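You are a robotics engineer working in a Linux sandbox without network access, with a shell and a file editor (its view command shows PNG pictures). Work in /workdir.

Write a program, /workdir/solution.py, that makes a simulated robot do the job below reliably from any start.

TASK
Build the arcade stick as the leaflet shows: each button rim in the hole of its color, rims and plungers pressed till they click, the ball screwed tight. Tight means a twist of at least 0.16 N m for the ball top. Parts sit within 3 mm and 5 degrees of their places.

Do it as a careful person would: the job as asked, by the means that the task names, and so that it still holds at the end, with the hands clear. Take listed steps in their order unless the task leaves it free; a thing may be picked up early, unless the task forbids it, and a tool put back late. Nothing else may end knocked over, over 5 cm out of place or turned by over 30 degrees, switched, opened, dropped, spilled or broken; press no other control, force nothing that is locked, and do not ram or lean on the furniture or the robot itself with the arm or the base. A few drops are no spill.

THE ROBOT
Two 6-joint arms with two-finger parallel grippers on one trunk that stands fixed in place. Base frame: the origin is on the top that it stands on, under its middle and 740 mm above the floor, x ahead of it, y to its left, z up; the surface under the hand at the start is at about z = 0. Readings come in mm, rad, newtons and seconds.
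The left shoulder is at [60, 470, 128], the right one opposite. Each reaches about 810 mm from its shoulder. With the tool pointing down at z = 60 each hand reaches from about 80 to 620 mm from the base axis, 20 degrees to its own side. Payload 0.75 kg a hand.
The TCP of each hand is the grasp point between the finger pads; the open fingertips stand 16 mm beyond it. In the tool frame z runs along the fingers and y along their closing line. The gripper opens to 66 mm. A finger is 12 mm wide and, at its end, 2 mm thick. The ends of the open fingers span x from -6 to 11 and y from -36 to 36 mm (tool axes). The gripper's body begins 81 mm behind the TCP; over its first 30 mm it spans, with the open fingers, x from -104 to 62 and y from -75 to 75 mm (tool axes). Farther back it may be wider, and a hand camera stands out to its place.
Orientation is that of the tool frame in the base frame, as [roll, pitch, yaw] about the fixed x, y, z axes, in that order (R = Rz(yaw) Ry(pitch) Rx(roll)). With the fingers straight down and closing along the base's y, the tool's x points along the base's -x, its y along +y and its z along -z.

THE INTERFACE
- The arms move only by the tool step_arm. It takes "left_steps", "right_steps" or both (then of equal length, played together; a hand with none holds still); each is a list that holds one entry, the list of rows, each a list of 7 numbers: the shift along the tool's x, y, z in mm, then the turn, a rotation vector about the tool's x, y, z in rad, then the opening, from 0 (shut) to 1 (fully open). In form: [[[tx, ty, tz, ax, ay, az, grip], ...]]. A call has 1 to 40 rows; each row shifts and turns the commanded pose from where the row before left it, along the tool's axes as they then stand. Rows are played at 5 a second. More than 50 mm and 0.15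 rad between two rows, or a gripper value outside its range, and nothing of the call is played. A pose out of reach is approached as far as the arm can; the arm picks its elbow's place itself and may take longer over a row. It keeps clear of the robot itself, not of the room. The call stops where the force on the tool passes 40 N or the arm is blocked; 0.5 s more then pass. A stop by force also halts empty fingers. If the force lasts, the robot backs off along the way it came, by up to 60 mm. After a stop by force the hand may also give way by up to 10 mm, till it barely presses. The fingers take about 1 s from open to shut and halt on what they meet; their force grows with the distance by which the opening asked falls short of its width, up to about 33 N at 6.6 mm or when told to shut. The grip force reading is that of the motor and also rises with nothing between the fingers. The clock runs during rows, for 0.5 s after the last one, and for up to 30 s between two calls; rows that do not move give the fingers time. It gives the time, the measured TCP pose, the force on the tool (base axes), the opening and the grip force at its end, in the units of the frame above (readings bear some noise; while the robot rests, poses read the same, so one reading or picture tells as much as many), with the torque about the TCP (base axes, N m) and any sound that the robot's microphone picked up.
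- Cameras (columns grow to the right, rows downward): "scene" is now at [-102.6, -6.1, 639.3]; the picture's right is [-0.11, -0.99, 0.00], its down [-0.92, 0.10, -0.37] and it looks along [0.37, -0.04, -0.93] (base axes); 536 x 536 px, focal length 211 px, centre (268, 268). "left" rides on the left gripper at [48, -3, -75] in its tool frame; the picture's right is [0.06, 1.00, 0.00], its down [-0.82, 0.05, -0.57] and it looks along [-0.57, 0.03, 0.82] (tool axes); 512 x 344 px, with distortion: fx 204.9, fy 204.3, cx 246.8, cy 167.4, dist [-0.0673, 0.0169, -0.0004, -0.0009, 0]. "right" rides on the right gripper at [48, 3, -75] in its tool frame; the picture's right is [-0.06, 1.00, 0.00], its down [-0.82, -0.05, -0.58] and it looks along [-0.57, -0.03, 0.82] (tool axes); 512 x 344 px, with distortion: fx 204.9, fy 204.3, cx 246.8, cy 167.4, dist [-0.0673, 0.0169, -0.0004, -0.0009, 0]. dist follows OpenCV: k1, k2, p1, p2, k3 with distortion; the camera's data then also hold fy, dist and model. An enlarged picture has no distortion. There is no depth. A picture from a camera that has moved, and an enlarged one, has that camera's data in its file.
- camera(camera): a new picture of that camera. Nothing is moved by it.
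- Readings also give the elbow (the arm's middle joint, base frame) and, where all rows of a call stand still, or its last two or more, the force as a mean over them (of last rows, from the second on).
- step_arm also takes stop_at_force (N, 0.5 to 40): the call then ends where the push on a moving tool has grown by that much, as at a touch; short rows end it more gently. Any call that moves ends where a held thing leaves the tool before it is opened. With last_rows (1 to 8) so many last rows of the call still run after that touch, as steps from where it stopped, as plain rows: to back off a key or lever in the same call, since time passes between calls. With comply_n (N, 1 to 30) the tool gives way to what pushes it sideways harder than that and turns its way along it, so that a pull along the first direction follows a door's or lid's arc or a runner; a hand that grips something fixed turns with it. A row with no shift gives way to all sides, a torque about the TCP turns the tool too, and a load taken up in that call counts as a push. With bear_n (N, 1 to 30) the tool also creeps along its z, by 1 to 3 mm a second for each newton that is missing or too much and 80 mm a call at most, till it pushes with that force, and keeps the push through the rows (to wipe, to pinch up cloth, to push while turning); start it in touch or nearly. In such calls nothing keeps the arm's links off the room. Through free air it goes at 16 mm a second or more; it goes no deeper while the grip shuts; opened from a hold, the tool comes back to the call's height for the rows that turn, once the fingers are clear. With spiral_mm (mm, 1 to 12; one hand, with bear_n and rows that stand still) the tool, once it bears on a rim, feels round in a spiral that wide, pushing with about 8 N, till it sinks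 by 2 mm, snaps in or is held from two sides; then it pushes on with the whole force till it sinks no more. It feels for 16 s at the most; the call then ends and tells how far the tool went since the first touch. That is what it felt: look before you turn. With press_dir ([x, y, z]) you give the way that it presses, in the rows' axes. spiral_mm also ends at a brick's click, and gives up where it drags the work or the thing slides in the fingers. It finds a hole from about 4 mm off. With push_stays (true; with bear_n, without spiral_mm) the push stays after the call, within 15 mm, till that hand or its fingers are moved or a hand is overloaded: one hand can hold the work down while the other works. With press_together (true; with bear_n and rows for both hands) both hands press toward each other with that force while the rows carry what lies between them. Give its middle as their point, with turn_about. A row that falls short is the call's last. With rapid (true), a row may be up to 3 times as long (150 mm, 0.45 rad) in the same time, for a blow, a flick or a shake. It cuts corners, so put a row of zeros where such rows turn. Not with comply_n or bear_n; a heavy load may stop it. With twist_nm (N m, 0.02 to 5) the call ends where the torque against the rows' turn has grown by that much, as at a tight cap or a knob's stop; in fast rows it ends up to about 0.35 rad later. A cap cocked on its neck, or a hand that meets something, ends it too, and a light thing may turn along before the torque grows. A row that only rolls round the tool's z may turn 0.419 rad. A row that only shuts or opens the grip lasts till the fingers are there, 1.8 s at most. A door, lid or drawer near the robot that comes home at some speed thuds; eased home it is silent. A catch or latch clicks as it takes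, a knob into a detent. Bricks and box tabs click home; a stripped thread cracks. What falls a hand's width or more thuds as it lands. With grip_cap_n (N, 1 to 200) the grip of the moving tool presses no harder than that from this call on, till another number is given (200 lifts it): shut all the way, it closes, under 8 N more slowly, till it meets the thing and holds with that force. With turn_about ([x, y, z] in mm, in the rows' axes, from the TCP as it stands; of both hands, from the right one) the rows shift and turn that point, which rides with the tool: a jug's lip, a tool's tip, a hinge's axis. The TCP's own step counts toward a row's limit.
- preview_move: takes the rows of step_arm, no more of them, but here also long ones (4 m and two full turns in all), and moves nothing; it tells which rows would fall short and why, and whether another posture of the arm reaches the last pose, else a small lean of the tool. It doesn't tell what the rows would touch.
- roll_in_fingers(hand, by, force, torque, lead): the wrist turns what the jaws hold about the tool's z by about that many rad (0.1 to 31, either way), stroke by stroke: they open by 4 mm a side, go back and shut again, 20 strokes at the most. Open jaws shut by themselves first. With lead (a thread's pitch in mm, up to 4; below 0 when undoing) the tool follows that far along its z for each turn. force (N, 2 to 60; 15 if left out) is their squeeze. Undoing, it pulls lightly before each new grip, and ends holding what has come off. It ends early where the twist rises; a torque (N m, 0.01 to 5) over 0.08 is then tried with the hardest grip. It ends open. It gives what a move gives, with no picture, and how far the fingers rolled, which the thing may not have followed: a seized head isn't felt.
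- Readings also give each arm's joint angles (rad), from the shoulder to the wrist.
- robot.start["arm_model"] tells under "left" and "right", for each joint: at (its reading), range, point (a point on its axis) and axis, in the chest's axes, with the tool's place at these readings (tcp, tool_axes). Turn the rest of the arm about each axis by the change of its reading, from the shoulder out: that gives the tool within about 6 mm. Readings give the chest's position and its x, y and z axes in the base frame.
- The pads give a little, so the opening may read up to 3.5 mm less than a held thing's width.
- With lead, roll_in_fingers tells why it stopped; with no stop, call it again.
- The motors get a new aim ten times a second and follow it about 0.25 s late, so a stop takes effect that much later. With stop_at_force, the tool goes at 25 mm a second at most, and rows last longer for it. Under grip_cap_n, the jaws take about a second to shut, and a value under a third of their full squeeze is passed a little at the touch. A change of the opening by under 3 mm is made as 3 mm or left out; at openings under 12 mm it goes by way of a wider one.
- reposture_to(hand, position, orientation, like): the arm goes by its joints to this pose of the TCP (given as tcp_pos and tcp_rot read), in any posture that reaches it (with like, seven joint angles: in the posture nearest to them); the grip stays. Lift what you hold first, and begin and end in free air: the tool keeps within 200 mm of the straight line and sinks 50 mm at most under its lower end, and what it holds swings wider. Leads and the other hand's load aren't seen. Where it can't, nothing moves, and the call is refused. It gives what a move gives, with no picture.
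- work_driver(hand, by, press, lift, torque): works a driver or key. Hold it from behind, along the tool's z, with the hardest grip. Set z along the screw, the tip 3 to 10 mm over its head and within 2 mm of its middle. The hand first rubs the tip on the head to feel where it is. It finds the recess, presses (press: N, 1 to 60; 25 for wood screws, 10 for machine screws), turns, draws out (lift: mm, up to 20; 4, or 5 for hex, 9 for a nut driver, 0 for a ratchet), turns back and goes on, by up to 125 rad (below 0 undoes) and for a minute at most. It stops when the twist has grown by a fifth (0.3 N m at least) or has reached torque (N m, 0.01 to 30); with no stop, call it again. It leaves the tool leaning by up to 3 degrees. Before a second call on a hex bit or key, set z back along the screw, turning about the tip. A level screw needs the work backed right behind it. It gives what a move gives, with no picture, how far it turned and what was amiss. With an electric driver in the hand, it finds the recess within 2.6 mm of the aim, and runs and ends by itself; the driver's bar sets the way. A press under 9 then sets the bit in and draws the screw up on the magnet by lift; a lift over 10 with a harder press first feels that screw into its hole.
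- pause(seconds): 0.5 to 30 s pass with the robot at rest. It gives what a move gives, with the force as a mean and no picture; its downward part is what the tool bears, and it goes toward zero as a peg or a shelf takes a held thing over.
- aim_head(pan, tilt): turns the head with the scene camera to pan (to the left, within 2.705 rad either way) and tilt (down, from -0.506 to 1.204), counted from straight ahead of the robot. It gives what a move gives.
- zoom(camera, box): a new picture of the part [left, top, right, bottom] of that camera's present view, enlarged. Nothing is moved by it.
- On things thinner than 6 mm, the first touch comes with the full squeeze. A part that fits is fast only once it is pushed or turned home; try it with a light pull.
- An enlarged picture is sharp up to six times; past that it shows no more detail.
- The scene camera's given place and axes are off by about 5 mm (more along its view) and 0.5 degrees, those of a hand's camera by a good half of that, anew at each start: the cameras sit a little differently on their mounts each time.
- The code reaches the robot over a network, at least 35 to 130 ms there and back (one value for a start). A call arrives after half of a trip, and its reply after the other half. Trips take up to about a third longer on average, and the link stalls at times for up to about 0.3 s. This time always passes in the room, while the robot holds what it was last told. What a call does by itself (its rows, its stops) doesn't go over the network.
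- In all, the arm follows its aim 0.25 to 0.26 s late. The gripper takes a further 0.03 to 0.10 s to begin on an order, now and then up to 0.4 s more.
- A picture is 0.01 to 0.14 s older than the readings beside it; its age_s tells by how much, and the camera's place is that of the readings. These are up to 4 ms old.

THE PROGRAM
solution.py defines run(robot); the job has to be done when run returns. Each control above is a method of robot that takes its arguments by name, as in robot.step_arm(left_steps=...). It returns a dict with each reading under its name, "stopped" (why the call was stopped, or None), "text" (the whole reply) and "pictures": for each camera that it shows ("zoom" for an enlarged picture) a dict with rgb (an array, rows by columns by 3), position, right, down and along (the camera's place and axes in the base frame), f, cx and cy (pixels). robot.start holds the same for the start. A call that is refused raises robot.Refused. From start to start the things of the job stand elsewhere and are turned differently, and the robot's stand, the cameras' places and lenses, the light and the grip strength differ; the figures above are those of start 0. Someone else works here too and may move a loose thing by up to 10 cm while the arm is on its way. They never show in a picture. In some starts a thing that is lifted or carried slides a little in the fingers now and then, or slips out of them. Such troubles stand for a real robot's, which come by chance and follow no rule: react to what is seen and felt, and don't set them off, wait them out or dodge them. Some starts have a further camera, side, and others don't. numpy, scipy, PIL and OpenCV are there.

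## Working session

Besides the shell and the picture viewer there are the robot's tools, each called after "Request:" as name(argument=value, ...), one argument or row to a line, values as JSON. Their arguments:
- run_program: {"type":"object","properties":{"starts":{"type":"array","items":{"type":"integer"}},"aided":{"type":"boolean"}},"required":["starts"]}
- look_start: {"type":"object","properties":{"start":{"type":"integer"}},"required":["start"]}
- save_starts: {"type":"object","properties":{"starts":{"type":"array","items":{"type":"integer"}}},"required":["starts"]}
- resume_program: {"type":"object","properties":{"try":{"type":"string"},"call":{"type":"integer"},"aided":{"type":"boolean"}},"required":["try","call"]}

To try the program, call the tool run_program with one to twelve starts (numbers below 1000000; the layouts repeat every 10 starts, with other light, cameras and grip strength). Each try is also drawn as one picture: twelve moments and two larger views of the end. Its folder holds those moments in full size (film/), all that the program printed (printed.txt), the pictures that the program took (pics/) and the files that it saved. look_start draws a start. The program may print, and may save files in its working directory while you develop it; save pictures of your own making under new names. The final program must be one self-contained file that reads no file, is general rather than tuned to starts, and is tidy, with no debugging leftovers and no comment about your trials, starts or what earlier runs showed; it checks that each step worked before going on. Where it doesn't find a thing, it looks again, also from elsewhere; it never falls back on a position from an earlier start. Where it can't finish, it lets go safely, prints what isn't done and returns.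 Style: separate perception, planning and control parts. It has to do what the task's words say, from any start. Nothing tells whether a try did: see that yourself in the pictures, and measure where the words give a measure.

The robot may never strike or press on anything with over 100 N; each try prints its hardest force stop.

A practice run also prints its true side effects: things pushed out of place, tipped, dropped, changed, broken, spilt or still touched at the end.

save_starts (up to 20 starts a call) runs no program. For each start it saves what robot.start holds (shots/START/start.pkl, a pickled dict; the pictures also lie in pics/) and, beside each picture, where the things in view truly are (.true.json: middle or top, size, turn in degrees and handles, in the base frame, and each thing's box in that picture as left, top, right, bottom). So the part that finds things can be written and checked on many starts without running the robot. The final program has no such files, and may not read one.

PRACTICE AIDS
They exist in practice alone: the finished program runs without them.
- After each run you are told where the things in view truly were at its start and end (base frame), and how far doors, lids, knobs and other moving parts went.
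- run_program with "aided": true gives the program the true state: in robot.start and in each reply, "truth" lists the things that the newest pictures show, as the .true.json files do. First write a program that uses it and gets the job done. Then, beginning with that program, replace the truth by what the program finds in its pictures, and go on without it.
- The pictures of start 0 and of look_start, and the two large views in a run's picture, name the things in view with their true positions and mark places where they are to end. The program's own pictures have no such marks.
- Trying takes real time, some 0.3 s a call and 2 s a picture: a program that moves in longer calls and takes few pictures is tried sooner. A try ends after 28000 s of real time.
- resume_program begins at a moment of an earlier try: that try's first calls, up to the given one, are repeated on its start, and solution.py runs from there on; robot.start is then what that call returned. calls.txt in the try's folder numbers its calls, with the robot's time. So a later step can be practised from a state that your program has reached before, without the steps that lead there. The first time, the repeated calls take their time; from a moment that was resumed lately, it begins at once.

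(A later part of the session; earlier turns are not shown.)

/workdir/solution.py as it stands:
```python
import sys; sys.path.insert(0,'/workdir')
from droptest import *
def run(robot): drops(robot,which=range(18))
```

```bash
cd /workdir && cat src/d_outline.py src/e_find.py
```

```text
def hull_of(view, frame, piece):
    """Corners of a convex piece's silhouette: in the part's frame, and in pixels."""
    points = np.concatenate([circle(r, h) for r, h in piece])
    pixels = view.project(apply(frame, points))
    order = cv2.convexHull(pixels.astype(np.float32), returnPoints=False)[:, 0]
    return points[order], pixels[order]


def within(hull, pixels, margin=0.0):
    contour = hull.astype(np.float32)
    return np.array([cv2.pointPolygonTest(contour, (float(u), float(v)), True) > margin
                     for u, v in pixels], bool)


def along_loop(points, pixels, count):
    """Evenly spaced points on a closed line, with the line's normals in the picture."""
    points, pixels = np.vstack([points, points[:1]]), np.vstack([pixels, pixels[:1]])
    sides = np.diff(pixels, axis=0)
    lengths = np.maximum(np.linalg.norm(sides, axis=1), 1e-9)
    run = np.r_[0, np.cumsum(lengths)]
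    stations = (np.arange(count) + 0.5) * run[-1] / count
    side = np.searchsorted(run, stations) - 1
    share = ((stations - run[side]) / lengths[side])[:, None]
    return (points[side] * (1 - share) + points[side + 1] * share,
            sides[side][:, ::-1] * [1, -1] / lengths[side, None])


def outline(view, kind, frame):
    """Points of the part (in its own frame) on the edges that the view should show; normals."""
    hulls = [hull_of(view, frame, piece) for piece in kind.pieces]
    points, normals = [], []
    for k, (corners, pixels) in enumerate(hulls):
        spots, sides = along_loop(corners, pixels, 72)
        keep = np.ones(len(spots), bool)
        for _, other in hulls[:k] + hulls[k + 1:]:
            keep &= ~within(other, view.project(apply(frame, spots)))
        points.append(spots[keep])
        normals.append(sides[keep])
    eye = apply(inverse(frame), view.camera[:3, 3])
    for radius, height, face in kind.creases:
        ring = circle(radius, height)
        spots, sides = along_loop(ring, view.project(apply(frame, ring)), 36)
        facing = np.column_stack([face[0] * spots[:, :2] / radius, np.full(len(spots), face[1])])
        sight = eye - spots
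        keep = np.sum(facing * sight, axis=1) > 0.2 * np.linalg.norm(sight, axis=1)
        points.append(spots[keep])
        normals.append(sides[keep])
    points, normals = np.concatenate(points), np.concatenate(normals)
    spots = apply(frame, points)
    keep = view.sees(view.project(spots))
    if view.case is not None:
        keep &= spots[:, 2] > CASE_TOP - 4
    return points[keep], normals[keep]


OFFSETS = np.arange(-70, 71) * 0.05


class Edges:
    """The color steps in a view."""

    def __init__(self, view, blur):
        self.view = view
        smooth = cv2.GaussianBlur(16 * np.sqrt(view.rgb + 8), (0, 0), blur)
        self.du = cv2.Sobel(smooth, cv2.CV_32F, 1, 0) * (blur / 8)
        self.dv = cv2.Sobel(smooth, cv2.CV_32F, 0, 1) * (blur / 8)

    def strength(self, pixels, normals):
        """How strongly the color steps across, and not along, a line with these normals."""
        du, dv = self.view.sample(pixels, self.du), self.view.sample(pixels, self.dv)
        nu, nv = normals[:, 0, None, None], normals[:, 1, None, None]
        step = np.linalg.norm(du * nu + dv * nv, axis=-1)
        step -= np.linalg.norm(du * nv - dv * nu, axis=-1)
        return np.maximum(step, 0) * self.view.shows(pixels)

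    def best_shift(self, pixels, normals, reach):
        """The shift in the picture that lays most of these edge points on edges."""
        span = np.linspace(-reach, reach, 2 * int(min(reach, 22)) + 1)
        shifts = np.stack(np.meshgrid(span, span), -1).reshape(-1, 2)
        steps = self.strength(pixels[:, None] + shifts, normals)
        score = np.mean(steps / (steps + 4), axis=0)
        score *= 1 - 0.1 * np.sum(shifts ** 2, axis=1) / reach ** 2
        return shifts[np.argmax(score)]

    def crossings(self, pixels, normals, scale):
        """For each point, how clear an edge (0 to 1) crosses its normal at each of the OFFSETS."""
        lines = pixels[:, None] + normals[:, None] * scale * OFFSETS[:, None]
        steps = self.strength(lines, normals)
        return (steps >= maximum_filter1d(steps, 5)) * ramp(steps, 0.5, 1.5) * steps / (steps + 1.5)


def edge_slopes(view, frame, points, normals, freedom):
    """How many mm each row of freedom moves each edge point along its normal."""
    pixels = view.project(apply(frame, points))
    moves = [view.project(apply(nudge(frame, 1e-3 * row), points)) - pixels for row in freedom]
    return np.sum(np.array(moves) * normals, axis=2).T / (1e-3 * view.scale(frame[:3, 3]))


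def best_match(crossings, slopes, start, widths):
    """The change of the pose that lays most edge points on edges, and the share that it lays.

    Many changes are tried, ever closer around the best so far, with ever less tolerance."""
    dice, best = np.random.default_rng(0), start[None]
    step = OFFSETS[1] - OFFSETS[0]
    for width in widths:
        tolerance = max(0.6 * width, 0.3)
        bump = -(np.arange(-tolerance, tolerance + 0.01, step) / tolerance) ** 2
        table = grey_dilation(crossings, structure=bump[None])
        stiffness = slopes.T @ slopes * len(start) / (len(slopes) * width ** 2) + np.eye(len(start))
        tries = dice.multivariate_normal(0 * start, np.linalg.inv(stiffness), 900)
        tries = np.vstack([best, best[dice.integers(len(best), size=len(tries))] + tries])
        at = np.round(((tries - start) @ slopes.T - OFFSETS[0]) / step).astype(int)
        hits = table[np.arange(len(table)), np.clip(at, 0, len(OFFSETS) - 1)]
        order = np.argsort(0.004 * np.sum(tries ** 2, axis=1) - hits.mean(axis=1))
        best = tries[order[:20]]
    return best.mean(axis=0), float(np.mean(hits[order[0]] > 0.15))


def fit_part(view, part, freedom, reach):
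    """Moves a part till its edges lie on those in the view.

    Each row of freedom is a likely change of its pose; reach is how far off it may be, in mm.
    Gives the moved part and the share of its edge points that found their edge."""
    change, share, scale = np.zeros(len(freedom)), 0.0, view.scale(part.middle)
    for widths in (None, (1.3, 0.8, 0.5, 0.3), (0.8, 0.45, 0.25, 0.12, 0.06)):
        frame = nudge(part.frame, change @ freedom)
        points, normals = outline(view, part.kind, frame)
        if len(points) < 15:
            return part, 0.0
        pixels = view.project(apply(frame, points))
        slopes = edge_slopes(view, frame, points, normals, freedom)
        if widths:
            crossings = view.edges(1).crossings(pixels, normals, scale)
            change, share = best_match(crossings, slopes, change, widths)
        else:
            rough = view.edges(max(1, round(reach * scale / 22)))
            shifts = normals @ rough.best_shift(pixels, normals, reach * scale) / scale
            change = np.linalg.solve(slopes.T @ slopes + 8 * np.eye(len(change)), slopes.T @ shifts)
    return Part(part.kind, nudge(part.frame, change @ freedom)), share


LABELS = [*TINTS, "table", "black", "hidden"]
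# The inside of a rim may look red or black, so those colors come last.
SEARCH_ORDER = [*(color for color in TINTS if color != "red"), "red", "black"]


def chroma(hue, sat):
    return sat * np.exp(1j * np.radians(hue))


@lru_cache(2)
def on_top(view):
    """Where each pixel meets the level of the case's top, in its frame, and which lie on it."""
    pixels = np.indices(view.hidden.shape)[::-1].reshape(2, -1).T + 0.5
    spots = apply(inverse(view.case), view.on_level(pixels, CASE_TOP))[:, :2]
    spots = spots.reshape(*view.hidden.shape, 2)
    return spots, np.all(abs(spots) < CASE_HALF, axis=-1)


@lru_cache(2)
def palette(view):
    """The table's color and brightness in a view, and the hue and saturation of the kit's colors.

    Yellow and orange lie so near to the table's color that they are reckoned from it."""
    hue, sat, val = hue_sat_val(view.rgb)
    wood = (view.hidden == 0) & (val > 0.25) & (hue_gap(hue, 35) < 12) & (abs(sat - 0.54) < 0.26)
    if view.case is not None:
        wood &= ~on_top(view)[1]
    hue, sat, val = ([np.median(channel[wood]) for channel in (hue, sat, val)]
                     if wood.mean() > 0.1 else (35, 0.57, 0.65))
    return chroma(hue, sat), val, {**TINTS, "yellow": (hue + 13, 0.85), "orange": (hue - 8, 0.9)}


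def like_print(view, labels, navy):
    """The pixels that look as the print on the case's top does at their place."""
    spots, top = on_top(view)
    like = navy & top
    for xy, radius, width, color in CIRCLES:
        beyond = np.linalg.norm(spots - xy, axis=-1) - radius
        like |= (abs(beyond) < width / 2 + 2) & (labels == LABELS.index("white"))
        if xy in HOLES.values():
            like |= (beyond < 2) & np.isin(labels, [LABELS.index(color), LABELS.index("black")])
    return like


@lru_cache(2)
def label_pixels(view):
    """For each pixel, which of the LABELS it looks like.

    Shade deepens the table's color.  The print on the case counts as table."""
    hue, sat, val = hue_sat_val(cv2.GaussianBlur(view.rgb, (0, 0), 0.7))
    tint, (table, light, tints) = chroma(hue, sat), palette(view)
    shaded = table * (1 + 0.7 * ramp(val / light, 1, 0.4))
    misses = [abs(tint - chroma(*own)) for own in tints.values()]
    labels = np.argmin([*misses, np.minimum(abs(tint - table), abs(tint - shaded))], axis=0)
    grey = labels == LABELS.index("white")
    labels[val < np.where(grey, 0.5, 0.3) * light] = LABELS.index("black")
    if view.case is not None:
        navy = (hue_gap(hue, 235) < 28) & (sat > 0.25) & (val < 0.75 * light)
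        labels[like_print(view, labels, navy)] = LABELS.index("table")
    labels[view.hidden > 0] = LABELS.index("hidden")
    return labels


def painted(view, *names):
    """The pixels that have one of these labels."""
    return np.isin(label_pixels(view), [LABELS.index(name) for name in names])


def disk(radius):
    return cv2.getStructuringElement(cv2.MORPH_ELLIPSE, (2 * max(round(radius), 1) + 1,) * 2)


def centre_of(hull):
    moments = cv2.moments(hull)
    return np.array([moments["m10"], moments["m01"]]) / max(moments["m00"], 1e-9)


def patches(view, color, scale):
    """Convex outlines of the patches of one color, at about so many pixels to the mm."""
    mask = painted(view, color).astype(np.uint8)
    mask = cv2.morphologyEx(mask, cv2.MORPH_OPEN, disk(0.6 * scale))
    if color == "black":   # with the grey band of a plunger, and its glints
        grey = painted(view, "white").astype(np.uint8)
        _, pieces, sizes, _ = cv2.connectedComponentsWithStats(grey)
        small = sizes[:, cv2.CC_STAT_AREA] < (12 * scale) ** 2
        mask |= cv2.dilate(mask, disk(4.5 * scale)) & grey & small[pieces]
    mask = cv2.morphologyEx(mask, cv2.MORPH_CLOSE, disk(3 * scale))
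    contours, _ = cv2.findContours(mask, cv2.RETR_EXTERNAL, cv2.CHAIN_APPROX_SIMPLE)
    hulls = [cv2.convexHull(contour)[:, 0].astype(np.float32) + 0.5 for contour in contours]
    return [hull for hull in hulls if cv2.contourArea(hull) > (7 * scale) ** 2]


def overlap(hull, other):
    common = cv2.intersectConvexConvex(hull, other)[0]
    return common / (cv2.contourArea(hull) + cv2.contourArea(other) - common)


def stances(kind, level):
    """The ways in which a part may rest on a level: upright first, then the others."""
    axes = [UP]
    if kind not in (COVER, BALL):
        slope = 0.23 if kind in RIMS.values() else 0.0
        axes += [heading(yaw) + UP * slope for yaw in np.arange(16) * np.pi / 8]
        axes += [] if kind.either_way else [-UP]
    frames = [along_axis(np.zeros(3), axis) for axis in axes]
    return [Part(kind, pose(UP * (level - apply(frame, kind.points)[:, 2].min())) @ frame)
            for frame in frames]


def freedom_of(part, shifts, turns, pivot):
    """Changes of a part's pose: these shifts, and these turns about the pivot."""
    arm = part.frame[:3, 3] - pivot
    return np.array([*(np.r_[shift, 0, 0, 0] for shift in shifts),
                     *(np.r_[np.cross(spin, arm), spin] for spin in turns)])


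def freedom_at_rest(part, shift):
    """The likely changes of the pose of a part that rests on something."""
    axis = part.frame[:3, 2]
    rise = 12.0 if part.kind is COVER else 2.5
    turns = [0.2 * UP, 0.05 * across(axis)[0]] if abs(axis[2]) < 0.95 else []
    return freedom_of(part, np.diag([shift, shift, rise]), turns, part.middle)


def band_contrast(view, part):
    """How much more clearly a plunger's grey band shows at its foot than at its top."""
    eye = apply(inverse(part.frame), view.camera[:3, 3])
    ring = circle(part.kind.radius, 0)
    ring = ring[unit(ring) @ unit(eye - part.kind.middle) > 0.25]
    if len(ring) < 5:
        return 0.0
    band, top = part.kind.band, part.kind.height
    heights = np.array([band, band + 4.5, top - band - 4.5, top - band])
    pixels = view.project(apply(part.frame, ring + heights[:, None, None] * UP))
    shades = np.log(view.sample(pixels)[..., 2] + 20)
    sign = 1 if part.kind is BLACK else -1
    return sign * float(np.median(shades[0] - shades[1]) - np.median(shades[3] - shades[2]))


def right_way_up(view, part, likely):
    """The part, turned end for end where its band asks for that, or else the likely axis."""
    agreement = part.frame[:3, 2] @ likely
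    if part.kind.either_way:
        return part.flipped() if agreement < -0.5 else part
    if part.kind.band and band_contrast(view, part) + 0.12 * agreement < 0:
        return part.flipped()
    return part


def covered_by(view, part):
    return (view.mask(view.silhouette(part.points)) > 0) & (view.hidden == 0)


def true_color(view, part):
    """A rim, as the one of its size whose hue it has."""
    if part.kind not in RIMS.values():
        return part
    hue, sat, val = (channel[covered_by(view, part)] for channel in hue_sat_val(view.rgb))
    mean = np.degrees(np.angle(np.sum(chroma(hue, sat) * val ** 2)))
    alike = [kind for kind in RIMS.values() if kind.radius == part.kind.radius]
    tints = palette(view)[2]
    return Part(min(alike, key=lambda kind: hue_gap(mean, tints[kind.color][0])), part.frame)


def looks_odd(view, part):
    """Whether a black part shows much bright color, or a ball is dark in its middle like a rim."""
    if part.kind.color == "black":
        inside = covered_by(view, part)
        bright = hue_sat_val(view.rgb)[2] > 0.55 * palette(view)[1]
        return np.sum(inside & bright & ~painted(view, "white")) > 0.27 * np.sum(inside)
    pixel, scale = view.project(part.middle), view.scale(part.middle)
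    rings = pixel + scale * np.array([circle(r, 0)[:, :2] for r in (3, 6, 14, 15.5)])
    shades = view.sample(rings).max(axis=2)
    return part.kind is BALL and np.median(shades[:2]) < 0.7 * np.median(shades[2:])


def identify(view, hull, kinds, level):
    """The part that explains a patch best, and a score of up to 1."""
    guesses = []
    for kind in kinds:
        for part in stances(kind, level):
            shift = view.on_level(centre_of(hull), part.middle[2])[0] - part.middle
            guess = Part(kind, pose(shift) @ part.frame)
            guesses.append((overlap(view.silhouette(guess.points), hull), guess))
    results, best = [(None, 0.0)], max(match for match, _ in guesses)
    for match, guess in guesses:
        rise = guess.frame[2, 2]
        if match > 0.3 and (match > 0.75 * best or abs(rise) > 0.95):
            part, share = fit_part(view, guess, freedom_at_rest(guess, 5), 7)
            match = overlap(view.silhouette(part.points), hull)
            floating = not -7 < part.middle[2] - guess.middle[2] < (20 if part.kind is COVER else 7)
            odd = floating or looks_odd(view, part)
            score = 0.65 * share + 0.3 * match + 0.05 * (rise > 0.95) - 0.3 * odd
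            results.append((part, score))
    return max(results, key=lambda result: result[1])


def recognize(view, kinds, point, level, hunch=None):
    """The part of one of these kinds, all of one color, that lies at the point; or None.

    A hunch is a part that is likely to be there, such as an upright rim: its edges alone can
    bear it out."""
    scale, pixel = view.scale(point), tuple(view.project(point).tolist())
    hulls = patches(view, kinds[0].color, scale)
    hulls = [hull for hull in hulls if cv2.pointPolygonTest(hull, pixel, True) > -10 * scale]
    part, score = None, 0.0
    if hulls:
        part, score = identify(view, max(hulls, key=cv2.contourArea), kinds, level)
    if hunch is None and kinds[0] in RIMS.values():
        hunch = Part(kinds[0], pose([*point[:2], level]))
    if hunch:
        fitted, share = fit_part(view, hunch, freedom_at_rest(hunch, 5), 11)
        if share > max(score + 0.05, 0.85):
            part, score = fitted, share
    if score < 0.66:
        return None
    return true_color(view, right_way_up(view, part, hunch.frame[:3, 2] if hunch else UP))
```

```bash
cd /workdir && cat src/f_bench.py src/q_scout.py
```

```text
BARRED = 1000.0


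class Heights:
    """How high things stand on the table, on a grid."""

    CELL, CORNER, SHAPE = 2.0, np.array([-250.0, -800.0]), (525, 800)

    def __init__(self):
        self.map = np.zeros(self.SHAPE, np.float32)
        self.grown = {}

    @classmethod
    def cells(cls, points):
        return (np.asarray(points)[..., :2] - cls.CORNER) / cls.CELL

    @classmethod
    def places(cls):
        rows, cols = np.indices(cls.SHAPE)
        return np.stack([cls.CORNER[0] + cls.CELL * rows, cls.CORNER[1] + cls.CELL * cols,
                         0.0 * rows], -1)

    def add(self, points, height=None):
        """Adds a convex thing by points on it."""
        corners = cv2.convexHull(np.round(8 * self.cells(points)[:, ::-1]).astype(np.int32))
        layer = np.zeros_like(self.map)
        cv2.fillConvexPoly(layer, corners, float(height or np.max(points[:, 2])), shift=3)
        np.maximum(self.map, layer, out=self.map)

    def around(self, margin):
        """The map with all things made wider by the margin."""
        steps = round(margin / self.CELL)
        if steps == 0:
            return self.map
        if steps not in self.grown:
            shape = cv2.MORPH_RECT if steps % 5 in (2, 4) else cv2.MORPH_CROSS
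            self.grown[steps] = cv2.dilate(self.around((steps - 1) * self.CELL),
                                           cv2.getStructuringElement(shape, (3, 3)))
        return self.grown[steps]

    def gaps(self, points, margin):
        """How far the points are above the widened things."""
        cells = np.clip(np.round(self.cells(points)).astype(int), 0, np.array(self.SHAPE) - 1)
        return points[..., 2] - self.around(margin)[cells[..., 0], cells[..., 1]]

    def crowding(self, tools, local, margins):
        """A cost of these poses for points of the tool: BARRED within the first of the margins
        (sideways, upward), less within the others."""
        points = local @ tools[:, :3, :3].transpose(0, 2, 1) + tools[:, None, :3, 3]
        return sum(cost * (self.gaps(points, side).min(axis=1) < above)
                   for cost, (side, above) in zip((BARRED, 4, 1), margins))


PLACES = Heights.places()


def case_corners(case, grow=0.0):
    x, y = CASE_HALF + grow
    return apply(case, [(-x, -y, 0), (-x, y, 0), (x, y, 0), (x, -y, 0)])


def leaflet_slices(frame, half):
    """The wedge as a stair of flat slices that encloses it."""
    back, top = LEAFLET_TOP / 18
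    return [apply(frame, [(x, y, top * (k + 1)) for x in (back * k, LEAFLET_DEPTH)
                          for y in (-half, half)]) for k in range(18)]


def find_leaflet(evidence):
    """The leaflet's frame: it covers its own width of table, with bare table before and beside."""
    offsets = Heights.CELL * (np.indices((281, 281)).transpose(1, 2, 0) - 140)
    best = (-np.inf, None)
    for yaw in np.radians(np.arange(-30, 31)):
        x, y = np.moveaxis(offsets @ turn(UP * yaw)[:2, :2], -1, 0)
        under = (x > 0) & (x < 60) & (abs(y) < LEAFLET_HALF)
        around = (x > -20) & (x < 60) & (abs(y) < LEAFLET_HALF + 20) & ~under
        kernel = around / around.sum() - under / under.sum()
        scores = cv2.filter2D(evidence, -1, kernel.astype(np.float32))
        at = np.unravel_index(np.argmax(scores), scores.shape)
        best = max(best, (scores[at], pose(PLACES[at], turn(UP * yaw))), key=lambda fit: fit[0])
    return best[1] if best[0] > 1.0 else None


class Bench:
    """What is known of the table and the things on it."""

    def __init__(self, case):
        self.case, self.leaflet = case, None
        self.loose, self.done = [], []
        self.useless = []   # things that look like parts, but that no hand can use
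        self.bare = np.zeros(Heights.SHAPE, bool)
        self.covered = np.zeros(Heights.SHAPE, bool)

    def seated(self, step, above=0.0, case=None):
        case = self.case if case is None else case
        return Part(step.kind, along_axis(apply(case, step.seat + UP * above), case[:3, 2]))

    def move_case(self, case):
        self.case = pose([*case[:2, 3], CASE_TOP], turn(UP * azimuth(case[:3, 0])))

    def parts(self):
        return self.loose + self.useless + [self.seated(step) for step in self.done]

    def missing(self):
        """The kinds of which the steps need more than are known."""
        return [kind for kind in KINDS if sum(step.kind is kind for step in STEPS)
                > sum(each.kind is kind for each in self.loose + self.done)]

    def add(self, part):
        part = Part(part.kind, pose(UP * max(-part.points[:, 2].min(), 0)) @ part.frame)
        self.loose = [other for other in self.loose
                      if np.linalg.norm(other.middle - part.middle) > 14] + [part]
        self.covered &= np.linalg.norm(PLACES - part.middle * [1, 1, 0], axis=-1) > (
            part.kind.radius + 9)

    def on_case(self, points):
        return np.all(np.abs(apply(inverse(self.case), points)[..., :2]) < CASE_HALF, axis=-1)

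    def level_under(self, point):
        """The height at which a part rests at this point: lower than the top in an open hole."""
        if not self.on_case(point):
            return 0.0
        holes = [self.seated(step).middle for step in STEPS[:len(HOLES)] if step not in self.done]
        return CASE_TOP - 13 * any(np.linalg.norm((hole - point)[:2]) < 9 for hole in holes)

    def is_bare(self, points):
        """Whether the table has been seen all around these points."""
        rows, cols = np.round(Heights.cells(points)).astype(int).T
        return cv2.erode(self.bare.astype(np.uint8), disk(8))[rows, cols] > 0

    def room(self, arms=(), without=None, guess=True):
        """The heights of all known things, the robot's own pole and arm bases among them.

        Till the leaflet is found, the guess is a wider one that stands right behind the case."""
        room, corners = Heights(), case_corners(self.case, 2)
        things = [corners, apply(self.case, SHAFT + circle(5, SHAFT_TOP + 1)),
                  *(part.points for part in self.parts() if part is not without)]
        for arm in arms:
            things += [arm.foot + circle(108, 85), arm.foot + circle(66, 200),
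                       arm.base[:3, 3] + circle(54, 80), arm.base[:3, 3] + circle(26, 700)]
        if self.leaflet is not None:
            things += leaflet_slices(self.leaflet, LEAFLET_HALF + 4)
        elif guess:
            things += leaflet_slices(pose([corners[:, 0].max(), 0, 0]), LEAFLET_HALF + 70)
        for points in things:
            room.add(points)
        return room

    def clutter(self):
        """Things of unknown shape: where the table was looked at and never seen."""
        clutter = Heights()
        unknown = (self.covered & ~self.bare).astype(np.uint8)
        clutter.map[cv2.morphologyEx(unknown, cv2.MORPH_OPEN, disk(3)) > 0] = 40
        return clutter

    def free_spots(self):
        """Places with bare table all around, on a coarse grid."""
        free = self.bare & (self.room().map == 0)
        space = Heights.CELL * cv2.distanceTransform(free.astype(np.uint8), cv2.DIST_L2, 3)
        return PLACES[::20, ::20][space[::20, ::20] > 40]

    def known_pixels(self, view, with_case):
        known = np.zeros_like(view.hidden)
        things = [part.points for part in self.parts()]
        if with_case:
            corners = case_corners(self.case)
            things.append(np.linspace(corners, np.roll(corners, 1, axis=0), 12).reshape(-1, 3))
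            things[-1] = np.vstack([things[-1], things[-1] * [1, 1, 0]])
        for points in things:
            known |= view.mask(view.silhouette(points), 3)
        return known

    def take_in(self, view):
        """Notes where a view shows bare table, and where something that is not known."""
        pixels = view.project(PLACES)
        seen = view.sees(pixels) & (np.linalg.norm(PLACES - view.camera[:3, 3], axis=-1) < 430)
        table = view.sample(pixels, painted(view, "table").astype(np.float32)) > 0.9
        known = view.sample(pixels, self.known_pixels(view, True)) > 0
        self.bare |= seen & table & ~known
        self.covered |= seen & ~table & ~known

    def place_leaflet(self):
        self.leaflet = find_leaflet(np.where(self.bare, 1, -1.0 * self.covered).astype(np.float32))

    def suspects(self, view, color):
        """Where patches of this color lie that may be parts not yet known."""
        known = self.known_pixels(view, view.case is None)
        table = painted(view, "table")
        for hull in patches(view, color, 0.8):
            point = view.on_level(centre_of(hull), CASE_TOP + 8)[0]
            if view.case is None or not self.on_case(point):
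                point = view.on_level(centre_of(hull), 12)[0]
            scale = view.scale(point)
            inside = view.mask(hull)
            around = (view.mask(hull, 14 * scale) > inside) & (view.hidden == 0)
            if (np.linalg.norm(point - view.camera[:3, 3]) < 400 and point[2] < view.camera[2, 3]
                    and 9 < np.sqrt(cv2.contourArea(hull)) / scale < 52
                    and view.sees(np.vstack([hull + 2, hull - 2])).all()
                    and known[inside > 0].mean() < 0.5 and table[around].mean() > 0.25):
                yield point


class Scout:
    """Takes the hands around the table, and finds out with their cameras what is where."""

    def __init__(self, robot):
        self.robot = robot
        self.hands = [Hand(robot, side) for side in ("left", "right")]
        self.arms = [hand.arm for hand in self.hands]
        self.bench = None

    @property
    def snaps(self):
        return sum(hand.snaps for hand in self.hands)

    def room(self):
        return self.bench.room(self.arms)

    @staticmethod
    def berth(hand):
        return pose(hand.arm.foot + [290, 0, 200], facing(0))

    def park(self, hand):
        if np.linalg.norm(hand.tool[:3, 3] - self.berth(hand)[:3, 3]) > 40:
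            self.move(hand, self.berth(hand))

    def make_way(self, hand):
        self.park(self.hands[1 - self.hands.index(hand)])

    def routes(self, hand, goal):
        hand.anchor()
        local = [BODY_POINTS, finger_points(max(hand.gap, hand.width))]
        local += [hand.held.points[::3]] if hand.held else []
        return plan_routes(hand.arm, self.room(), np.vstack(local), hand.tool, goal)

    def move(self, hand, goal):
        routes = self.routes(hand, goal)
        if not hand.follow(next(filter(hand.can_follow, routes), routes[0])):
            raise Trouble(f"the {hand.side} hand did not get to its goal")

    def travel(self, hand, goal):
        """Moves a hand through free air, with the other one out of its way."""
        self.make_way(hand)
        self.move(hand, goal)

    def reaches(self, hand, tool):
        """Whether the robot would let a hand come down to a pose, and a little farther inward."""
        self.make_way(hand)
        hover = hand.arm.over(tool, HOVER)
        down = [tool, *(hand.arm.over(each, 1, slant=4) for each in (tool, hover))]
        return any(hand.can_follow([*route, *down]) for route in self.routes(hand, hover)[:3])

    def spot_case(self):
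        """Roughly where the case stands, as the head sees it with both hands out of the way."""
        reply = self.robot.camera(camera="scene")
        self.hands[0].listen(reply)
        view = View(reply["pictures"]["scene"])
        return search_case(view, (270, 0), 260, np.radians(np.arange(0, 360, 2)))[0]

    def sight_case(self, hand, tool, case, margin):
        """A view of the whole case, its pose in that view, and whether the two fit well."""
        self.travel(hand, tool)
        hand.play([hand.command] * 2)
        view = hand.look(case_corners(case, margin))
        yaws = azimuth(case[:3, 0]) + np.radians(np.arange(-10, 11, 2))
        seen, _ = search_case(view, case[:2, 3], 60, yaws)
        seen, count = fit_case(view, seen, [15] * 3 + [0.08] * 3, (6, 5, 4, 3, 2, 1.5, 1, 1))
        return view, seen, count > 120

    def calibrate(self, hand):
        """Looks at the case from several postures, and fits the arm's errors to what it sees."""
        case, sightings, misses = self.bench.case, [], []
        hand.arm.errors = 0 * hand.arm.errors
        for tool in calibration_poses(hand.arm, self.room(), case, 8):
            view, seen, good = self.sight_case(hand, tool, case, 10 if len(sightings) < 2 else -10)
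            if good:
                pixels, owners = trace_circles(view, seen, 1.0)
                sightings.append((view.reading, view.rays(pixels) @ view.camera[:3, :3], owners))
                misses = hand.arm.calibrate(case, sightings)
        if len(misses) < 4 or max(misses) > 0.6:
            raise Trouble(f"the {hand.side} hand's views of the case do not agree")

    def get_bearings(self):
        """Finds the case, and calibrates both arms on it."""
        if self.bench:
            self.clear_view()
        self.bench = Bench(self.spot_case())
        for hand in self.hands:
            self.calibrate(hand)
        if self.case_has_moved():
            raise Trouble("the case was moved")

    def clear_view(self):
        for hand in self.hands:
            self.park(hand)

    def case_has_moved(self):
        """Whether the head sees the case elsewhere than it is thought to be; then notes where."""
        self.clear_view()
        case = self.spot_case()
        moved = np.abs(case_corners(case) - case_corners(self.bench.case)).max() > 12
        if moved:
            self.bench.case = case
        return moved

    def refind_case(self):
        """Looks for the case anew: with the head, then with a hand."""
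        self.case_has_moved()
        case = self.bench.case
        for hand in sorted(self.hands, key=lambda hand: abs(hand.arm.foot[1] - case[1, 3])):
            for tool in calibration_poses(hand.arm, self.room(), case, 3):
                _, seen, good = self.sight_case(hand, tool, case, 10)
                if good:
                    return self.bench.move_case(seen)
        raise Trouble("the case was not found")

    def inspect(self, hand, kinds, point, radius, hunch=None):
        """The part of one of these kinds that a close look shows at a point, if any."""
        view, level = hand.look_at(point, radius), self.bench.level_under(point)
        view.case = self.bench.case if level else None
        return recognize(view, kinds, point, level, hunch)

    def scan(self, hand, colors, with_top):
        """One look around: a closer look at each patch that may be a part, and the bare table."""
        view = hand.look()
        view.case = self.bench.case if with_top else None
        for color in colors:
            kinds = [kind for kind in KINDS if kind.color == color]
            for point in self.bench.suspects(view, color):
                part = self.inspect(hand, kinds, point, 34)
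                if part:
                    self.bench.add(part)
        self.bench.take_in(view)

    def search(self, weigh, found, least, with_top=False):
        """Looks around from the poses that show most of what is still wanted, till found() or till
        no pose shows as much as `least`.  weigh(points) tells how much each is wanted at first."""
        points, room = search_points(self.bench), self.room()
        blinds = self.bench.room(self.arms, guess=False)
        wanted = weigh(points)
        options = [(hand, *lookouts(hand.arm, hand.lens, room, blinds, points))
                   for hand in self.hands]
        last = self.hands[1]
        while not found():
            choices = []
            for hand, tools, sights in options:
                away = np.linalg.norm(tools[:, :3, 3] - hand.tool[:3, 3], axis=1)
                worth = (sights @ wanted) / (1 + away / 900 + 0.7 * (hand is not last))
                k = np.argmax(worth)
                choices.append((worth[k], hand, tools[k], sights[k]))
            worth, last, tool, sight = max(choices, key=lambda choice: choice[0])
            if worth < least:
                return False
            wanted = np.where(sight, 0.08 * wanted, wanted)
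            last.gap = last.SPAN
            self.travel(last, tool)
            last.play([last.command])
            missing = {kind.color for kind in self.bench.missing()}
            self.scan(last, [color for color in SEARCH_ORDER if color in missing], with_top)
        return True

    def hunt(self, kind, near):
        """Looks for a lost part, also on the case, beginning around the place where it may be.

        If that fails, it may have been mistaken for another: then all are looked for anew."""
        def weigh(points):
            return 0.02 + np.exp(-np.sum((points - near)[:, :2] ** 2, axis=1) / 130 ** 2)

        if not self.search(weigh, lambda: kind not in self.bench.missing(), 0.05, with_top=True):
            self.bench.loose = []
            self.search(weigh, lambda: not self.bench.missing(), 0.05)

    def see_case(self, hand, point, radius):
        """A close view around a point, and the case in it.  The bench follows where that moves."""
        view = hand.look_at(point, radius)
        if hand.held:
            view.hidden |= view.mask(view.silhouette(hand.load.points))
        spread = (3, 3, 1.5, 0.008, 0.008, 0.02)
        case, count = fit_case(view, self.bench.case, spread, (4.5, 3, 2, 1))
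        if count < np.clip(0.42 * count_in_sight(view, case), 14, 70):
            raise CaseLost("the case is not where it was")
        self.bench.move_case(case)
        return view, case

    def survey(self):
        bench = self.bench
        self.search(lambda points: 1.0 - bench.on_case(points), lambda: False, 9)
        bench.place_leaflet()
        self.search(lambda points: 1.0 - bench.on_case(points) - 0.9 * bench.is_bare(points),
                    lambda: not bench.missing(), 0.5)
```

```bash
cd /workdir && cp core.py solution.py && cp core.py old/core_041.py && python3 -c "import solution" && awk 'length>100' solution.py | wc -l && cat src/k_arm.py src/l_room.py
```

```text
0


# ----------------------------------------------------------------------------------------------
# Planning
# ----------------------------------------------------------------------------------------------

def facing(yaw, lean=0.0):
    """Tool axes: fingers down, the camera looking toward yaw; lean tips the fingers that way."""
    return turn(UP * yaw) @ turn([0, -lean, 0]) @ np.diag([-1.0, 1, -1])


def tools_at(point, local, yaws, leans):
    """For all these yaws and leans, the poses that put a point of the tool's frame on a point."""
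    turned = [facing(yaw, lean) for lean in leans for yaw in yaws]
    return np.array([pose(point - axes @ local, axes) for axes in turned])


def raised(tools, height):
    return pose(UP * height) @ tools


def angle_about(axis, first, second):
    return np.arctan2(np.sum(np.cross(first, second) * axis, -1), np.sum(first * second, -1))


class Arm:
    """An arm's geometry, and how its true pose differs from its readings.

    The errors are six joint offsets, the camera's shift and turn, the base's shift and tilt."""

    SPREAD = np.r_[[0.03] * 3, [0.06] * 3, [3.5] * 3, [0.006] * 3, 15, 15, 1, [0.005] * 2]
    STIFFNESS = 1000 * np.array([500, 500, 500, 120, 120, 120])   # N mm for each rad

    def __init__(self, start, side):
        model = start["arm_model"][side]
        joints = np.array([*(model["point"][k] for k in (1, 3, 5)), model["tcp"]])
        self.links = np.linalg.norm(np.diff(joints, axis=0), axis=1)
        self.shoulder = joints[0] + start["chest position"]
        self.mount = inverse(read_tool(start, side)) @ View(start["pictures"][side]).camera
        self.errors = np.zeros(len(self.SPREAD))
        self.shunned = []   # poses that did not work out, each with a reach and a cost

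    @property
    def base(self):
        return nudge(pose(self.shoulder), np.r_[self.errors[12:], 0]) @ pose(-self.shoulder)

    @property
    def foot(self):
        return apply(self.base, self.shoulder) * [1, 1, 0]

    def joints(self, tools):
        """A point on each of the six joints' axes, and their directions, with the elbow up."""
        upper, fore, hand = self.links
        along = tools[..., :3, 2]
        wrist = tools[..., :3, 3] - hand * along
        span = wrist - self.shoulder
        stretch = np.linalg.norm(span, axis=-1, keepdims=True)
        out = unit(span * [1, 1, 0])
        rise = np.arcsin(span[..., 2:] / stretch) + np.arccos(
            np.clip((upper ** 2 + stretch ** 2 - fore ** 2) / (2 * upper * stretch), -1, 1))
        elbow = self.shoulder + upper * (np.cos(rise) * out + np.sin(rise) * UP)
        normal, forearm = np.cross(UP, out), unit(wrist - elbow)
        return ([self.shoulder, self.shoulder, elbow, wrist, wrist, wrist],
                [UP, normal, normal, forearm, unit(np.cross(forearm, along)), along])

    def bends(self, tools):
        """Stretch, forearm roll, wrist pitch and wrist roll at these true poses."""
        tools = inverse(self.base) @ tools
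        pivots, (_, normal, _, forearm, hinge, along) = self.joints(tools)
        return (np.linalg.norm(pivots[3] - self.shoulder, axis=-1),
                angle_about(forearm, normal, hinge), angle_about(hinge, forearm, along),
                angle_about(along, hinge, tools[..., :3, 1]))

    def usage(self, tools):
        """How near these poses bring a joint to its end: 0 when far from it, 1 when just short."""
        stretch, twist, pitch, roll = self.bends(tools)
        return np.max([0 * roll, (stretch - 500) / 88, (240 - stretch) / 75, (0.65 - pitch) / 0.37,
                       (pitch - 1.75) / 0.3, (abs(twist) - 0.7) / 1.2, (abs(roll) - 2.45) / 0.4],
                      axis=0)

    def strain(self, tools):
        used = self.usage(tools)
        return np.where(used < 1, 3 * used ** 2, BARRED)

    def dislike(self, tools):
        """The cost of these poses for being like the shunned ones."""
        weights = np.array([60, 60, 60, 1])
        return sum(cost * (np.linalg.norm((tools - tool) * weights, axis=(1, 2)) < reach)
                   for tool, reach, cost in self.shunned)

    def offset(self, tool, offsets):
        for pivot, axis, angle in reversed(list(zip(*self.joints(tool), offsets))):
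            spin = turn(axis * angle)
            tool = pose(pivot - spin @ pivot, spin) @ tool
        return tool

    def slopes(self, tool, point):
        """How the turn of each joint shifts a point that rides with the tool, and turns it."""
        return np.transpose([np.r_[np.cross(axis, point - pivot), axis]
                             for pivot, axis in zip(*self.joints(tool))])

    def joint_motion(self, first, last):
        """How far each joint turns between two poses that lie close together."""
        change = difference(last, first)
        midway = nudge(first, change / 2)
        return np.linalg.lstsq(self.slopes(midway, midway[:3, 3]), change, rcond=1e-5)[0]

    def over(self, goal, height, slant=0.12):
        """A pose above the goal and a little inward, so that shoulder and elbow only sink to it."""
        inward = unit((self.shoulder - goal[:3, 3]) * [1, 1, 0])
        return pose(height * (UP + slant * inward)) @ goal

    def onward(self, tool, goal, swing):
        """The pose nearest to the goal with shoulder and elbow not rising, and the base going on
        with its swing.  The wrist makes up for them, unless that would lean the hand much."""
        weights = np.array([6, 6, 1, 90, 90, 30])
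        ways, whole = np.r_[swing, 1, 1, 0, 0, 0], self.joint_motion(tool, goal)
        bounds = np.where(ways > 0.5, -whole, -np.inf), np.where(ways < -0.5, -whole, np.inf)
        fit = lsq_linear(weights[:, None] * self.slopes(goal, apply(goal, [0, 0, 22])), np.zeros(6),
                         bounds, method="bvls")
        return self.offset(goal, fit.x) if np.linalg.norm(fit.fun) < 2.6 else goal

    def lags(self, reading, ways):
        """How far the soft joints stay behind their aims, when they move these ways (-1 to 1)."""
        reach = np.linalg.norm((self.joints(reading)[0][3] - self.shoulder)[:2])
        sag = np.array([0, 0.58 - reach / 245, -0.42, 0, 0, 0])
        friction = np.array([0.17, 0.05 + reach / 400, 0.42, 0.15, 0.22, 0.15])
        return np.radians(sag + ways * friction)

    def pressing(self, command, point, force):
        """The command, led on so far that a point of the tool presses down with this force more."""
        levers = -self.slopes(command, apply(command, point))[2]
        return self.offset(command, force * levers / self.STIFFNESS)

    def true(self, reading):
        return self.base @ self.offset(reading, self.errors[:6])

    def reading_for(self, tool):
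        return self.offset(inverse(self.base) @ tool, -self.errors[:6])

    def camera(self, tool):
        return tool @ pose(self.errors[6:9], turn(self.errors[9:12])) @ self.mount

    def calibrate(self, case, sightings):
        """Fits the errors to sightings of the case's circles; gives each one's typical miss."""
        def misses(errors):
            self.errors = errors
            return [circle_misses(inverse(case) @ self.camera(self.true(reading)), rays, owners)
                    for reading, rays, owners in sightings]

        for soft in (20.0, 2.0, 0.3):
            self.errors = robust_fit(lambda errors: np.concatenate(misses(errors)), self.errors,
                                     self.SPREAD, soft, 1.8)
        return [float(np.median(np.abs(each))) for each in misses(self.errors)]


PINCH = np.array([4.0, 0.0, 12.0])   # where the ends of the pads hold a part, in the tool's frame
TIPS = np.array([4.0, 0.0, 16.0])


def box_points(low, high, step):
    spans = [np.linspace(a, b, int((b - a) / step) + 2) for a, b in zip(low, high)]
    return np.stack(np.meshgrid(*spans), -1).reshape(-1, 3)


def finger_points(gap):
    """Points on the fingers when they stand this far apart, in the tool's frame."""
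    points = []
    for back in (0, 4, 8, 14, 20, 28, 36, 46, 58, 70, 85):
        near, far = 9 + 0.19 * back, -1 - 0.38 * back
        thick, thin = 2 + min(0.47 * back, 26), 2 + 0.11 * back
        for x, y in ((near, 0), (near, thick), (far, thin), ((near + far) / 2, (thick + thin) / 2)):
            points += [(x, sign * (gap / 2 + y), 16 - back) for sign in (-1, 1)]
    return np.array(points)


BODY_POINTS = np.vstack([box_points((-45, -75, -125), (40, 75, -81), 28),
                         box_points((-104, -25, -111), (-60, 25, -81), 28),
                         box_points((-115, -25, -160), (-115, 25, -111), 28),
                         box_points((-35, -35, -235), (35, 35, -160), 45),
                         [(x, y, z) for x, z in ((65, -63), (78, -82), (48, -75), (60, -120))
                          for y in (-24, 0, 24)]])


CLOSE = ((2, -2), (4, -2), (8, -2))
CLEAR = ((6, 4), (16, 9), (30, 20))
WIDE = ((8, 12), (20, 24), (34, 34))


def glide(first, last, step=30.0, long_way=False):
    """Poses on the straight way to the last one, turning about the vertical as asked."""
    spin = wrap(azimuth(last[:3, 1]) - azimuth(first[:3, 1]))
    spin -= long_way * np.copysign(2 * np.pi, spin)
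    tip = turn_vector(first[:3, :3].T @ turn(-UP * spin) @ last[:3, :3])
    shift = last[:3, 3] - first[:3, 3]
    count = int(max(np.linalg.norm(shift) / step, np.linalg.norm([spin, *tip]) / 0.115)) + 1
    return [pose(first[:3, 3] + share * shift,
                 turn(UP * spin * share) @ first[:3, :3] @ turn(tip * share))
            for share in np.arange(1, count + 1) / count]


def leg(arm, first, last, pivot):
    """The way to a pose on which a point of the tool's axis goes straight.  The hand turns that
    way round which spares the wrist its end."""
    def way(long_way):
        tools = glide(first @ pose(pivot * UP), last @ pose(pivot * UP), long_way=long_way)
        return [tool @ pose(-pivot * UP) for tool in tools]

    short = way(False)
    leap = np.abs(np.diff(arm.bends(np.array([first, *short]))[3])).max()
    return short if leap < np.pi else way(True)


def plan_routes(arm, room, local, first, last):
    """The few best of several ways between two poses, the cheapest first."""
    inward = -np.sign(arm.foot[1])
    lowest = max(first[2, 3], last[2, 3])
    ways = [[first, last]]
    for height in [lowest] + [z for z in (110, 140, 175, 220) if z > lowest + 10]:
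        vias = [pose(arm.foot + 310 * heading(bearing) + UP * height, facing(bearing))
                for bearing in (0.3 * inward, 0.8 * inward)]
        ways += [[first, via, last] for via in vias]
        for slant in (0.1, 0.9):
            start, end = (arm.over(tool, height - tool[2, 3], slant) for tool in (first, last))
            ways += [[first, start, *via, end, last] for via in ([], vias[:1], vias[1:])]
    routes = [np.array([tool for a, b in zip(way, way[1:]) if np.abs(a - b).max() > 1e-6
                        for tool in leg(arm, a, b, pivot) + [b]] or [last])
              for pivot in (0, -arm.links[2]) for way in ways]

    def cost(tools):
        used = arm.usage(tools)
        excess = max(used.max() - max(1.05, arm.usage(first) + 0.02), 0)
        return np.sum(0.6 * used ** 2 + room.crowding(tools, local, WIDE) + 0.3) + BARRED * excess

    costs = np.array([cost(route) for route in routes])
    return [routes[k] for k in np.argsort(costs)[:8] if costs[k] < costs.min() + 20]
```

```bash
cd /workdir && cat src/p_hand.py
```

```text
# ----------------------------------------------------------------------------------------------
# Control
# ----------------------------------------------------------------------------------------------

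class Trouble(Exception):
    """A step did not work."""


class CaseLost(Trouble):
    """The case is not where it was."""


class Stuck(Exception):
    """Trying again would not help."""


class Hand:
    """Moves one arm to true poses, and takes pictures with its camera."""

    SPAN = 66.0

    def __init__(self, robot, side):
        self.robot, self.side = robot, side
        self.arm = Arm(robot.start, side)
        self.lens = View(robot.start["pictures"][side])
        self.hide_fingers(self.lens, read_tool(robot.start, side), self.SPAN)
        self.gap, self.snaps = self.SPAN, 0
        self.note(robot.start)
        self.command, self.adrift = self.reading, True
        self.ways = np.zeros(6)   # the way in which each joint is being led
        self.trim = np.zeros(6)   # by how much more each joint lags than the arm's model tells
        self.held = None          # the part in the fingers, in the tool's frame

    def note(self, reply):
        self.reply = reply
        self.reading = read_tool(reply, self.side)
        self.width = reply[self.side + "_gripper_width"]
        self.force = np.array(reply[self.side + "_ft_force"], float)
        self.angles = list(reply[self.side + "_joint angles"])
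        self.twist = -self.reading[:3, 2] @ reply[self.side + "_ft_torque"]
        self.listen(reply)

    def listen(self, reply):
        self.snaps += "snap" in reply["text"].partition("heard")[2]

    @property
    def tool(self):
        return self.arm.true(self.reading)

    @property
    def wrist(self):
        return self.arm.bends(self.tool)[3]

    @property
    def load(self):
        return Part(self.held.kind, self.tool @ self.held.frame)

    @property
    def has_lost(self):
        return self.held is not None and self.width < 2 * self.held.kind.waist - 7

    def carrying(self, goal, near):
        """The pose, near the given one, that brings the held part to the goal."""
        axes = turn_onto(near[:3, :3] @ self.held.frame[:3, 2], goal.frame[:3, 2]) @ near[:3, :3]
        return pose(goal.frame[:3, 3] - axes @ self.held.frame[:3, 3], axes)

    def steps(self, aims):
        """The argument that leads the command through these poses."""
        steps = [inverse(last) @ aim for last, aim in zip([self.command, *aims], aims)]
        return {self.side + "_steps": [[
            [*step[:3, 3].tolist(), *turn_vector(step[:3, :3]).tolist(), self.gap / self.SPAN]
            for step in steps]]}

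    def play(self, aims, **options):
        """Leads the command through these poses; tells if it got to the end."""
        for at in range(0, len(aims), 40):
            some = aims[at:at + 40]
            self.note(self.robot.step_arm(**self.steps(some), **options))
            self.command = some[-1]
            if self.reply["stopped"] or "short by" in self.reply["text"]:
                self.lose_track()
                return False
        return True

    def lose_track(self):
        self.command, self.adrift, self.trim = self.reading, True, np.zeros(6)

    def anchor(self):
        """In free air: makes the robot's commanded pose and the one kept here the same again."""
        if self.adrift:
            angles = Rotation.from_matrix(self.command[:3, :3]).as_euler("xyz")
            with suppress(self.robot.Refused):
                self.note(self.robot.reposture_to(
                    hand=self.side, position=self.command[:3, 3].tolist(),
                    orientation=angles.tolist(), like=self.angles))
                self.adrift = False

    def command_for(self, reading):
        return self.arm.offset(reading, self.arm.lags(reading, self.ways) + self.trim)

    def lead(self, tools, bias=0):
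        """The commands that lead the joints through these poses, each by as much as it will lag.

        Joints that turn back first take up their slack.  A bias keeps one leaning that way."""
        last, aims = self.reading, [self.command]
        for k, tool in enumerate(tools):
            reading, before = self.arm.reading_for(tool), self.ways
            self.ways = np.clip(before + bias + self.arm.joint_motion(last, reading) / 0.001, -1, 1)
            turned = np.abs(self.ways - before) > 0.9
            self.trim = self.trim * ~turned
            for each in [last] * int(k == 0 and turned[:3].any()) + [reading]:
                aims += glide(aims[-1], self.command_for(each), 45)
            last = reading
        return aims[1:]

    def follow(self, tools):
        self.trim = np.zeros(6)
        return self.play(self.lead(tools))

    def can_follow(self, tools):
        """Whether the robot, which keeps clear of itself, would go through these poses."""
        aims = copy(self).lead(tools)
        reply = self.robot.preview_move(**self.steps(aims[::-(len(aims) // 40 + 1)][::-1]))
        self.listen(reply)
        return "fall short" not in reply["text"]

    def creep(self, goal, touching=False):
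        """One short move.  What the arm falls short by goes into the trim for the next one."""
        aim = self.arm.onward(self.reading, self.arm.reading_for(goal), self.ways[0])
        bias = 100 * self.ways if touching else np.array([0, 2, 2, 0, 0, 0])
        if not self.play(self.lead(glide(self.tool, self.arm.true(aim), 7), bias)):
            return False
        gains = np.array([0.3, 0.3, 1, 0.2, 0.2, 0.2]) if touching else 0.6
        short = gains * difference(aim, self.reading)
        self.trim = self.trim + self.arm.joint_motion(self.reading, nudge(self.reading, short))
        return True

    def approach(self, goal, heights):
        """Comes down to the goal in stages, each of which makes the next one more exact."""
        for height in heights:
            if not self.creep(self.arm.over(goal, height)):
                raise Trouble("the hand was stopped on its way down")

    def sink(self, goal, give, stride=2.5):
        """Goes down in small steps: to the goal, till something snaps, till the force is at its
        limit, or till the command lies by `give` beyond what holds the hand up.  Gives the rest."""
        beyond, snaps = 0.0, self.snaps
        for _ in range(45):
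            rest = self.tool[2, 3] - goal[2, 3]
            if rest < 0.7 or self.snaps > snaps or beyond > give:
                break
            aim = raised(goal, max(rest - stride, 0))
            if not self.creep(aim, touching=beyond > 2):
                break
            beyond = max(beyond + self.tool[2, 3] - aim[2, 3] - 0.3, 0)
        return self.tool[2, 3] - goal[2, 3]

    def push(self, stride):
        """Presses ever harder on what the fingertips touch, till it snaps or the force is high."""
        start, snaps = self.command, self.snaps
        for force in range(10, 70, stride):
            self.play([self.arm.pressing(start, TIPS, force)])
            if self.snaps > snaps or self.adrift or np.linalg.norm(self.force) > 32 + stride:
                break

    def relax(self):
        """Takes the push off what the hand touches, and lets the joints' friction hold it."""
        self.ways, self.trim = np.zeros(6), np.zeros(6)
        if not self.adrift:
            self.play(glide(self.command, self.command_for(self.reading), 20))

    def rise(self, height):
        return self.follow(glide(self.tool, raised(self.tool, height), 10))

    def set_gap(self, gap, relax=True):
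        if relax:
            self.relax()
        self.gap = float(np.clip(gap, 0, self.SPAN))
        self.play([self.command])

    def holds(self, kind):
        return 2 * kind.waist - 5.5 < self.width < 2 * kind.radius + 1.5

    def grip(self, kind):
        """Shuts the fingers, with more time if they need it; tells if they hold such a part."""
        self.set_gap(0)
        if not self.holds(kind):
            self.play([self.command] * 4)
        return self.holds(kind)

    def roll(self, by, pace=0.4, **options):
        """Turns the wrist alone; tells if it got to the end."""
        angles = np.linspace(0, by, int(abs(by) / pace) + 2)[1:]
        return self.play([self.command @ pose(axes=turn(UP * a)) for a in angles], **options)

    def tighten(self):
        """Turns on in small steps; tells if the twist is reached and stays."""
        for _ in range(30):
            before = self.twist
            self.roll(0.04 if before < TWIST else 0.01)
            if min(before, self.twist) > TWIST:
                return True
        return False

    @staticmethod
    def hide_fingers(view, tool, gap):
        points = finger_points(gap)
        for finger in (points[points[:, 1] > 0], points[points[:, 1] < 0]):
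            view.hidden |= view.mask(view.silhouette(apply(tool, finger)), view.focal[0] / 80)

    def look(self, points=None):
        """An enlarged picture that takes in these points, or the whole view."""
        self.lens.camera = self.arm.camera(self.tool)
        reply = self.robot.zoom(camera=self.side, box=box_around(self.lens, points))
        self.listen(reply)
        view = View(reply["pictures"]["zoom"])
        view.reading = view.camera @ inverse(self.arm.mount)
        view.camera = self.arm.camera(self.arm.true(view.reading))
        self.hide_fingers(view, self.arm.true(view.reading), max(self.width, 0.1))
        return view

    def look_at(self, point, radius):
        return self.look(point + radius * np.vstack([np.eye(3), -np.eye(3)]))
```

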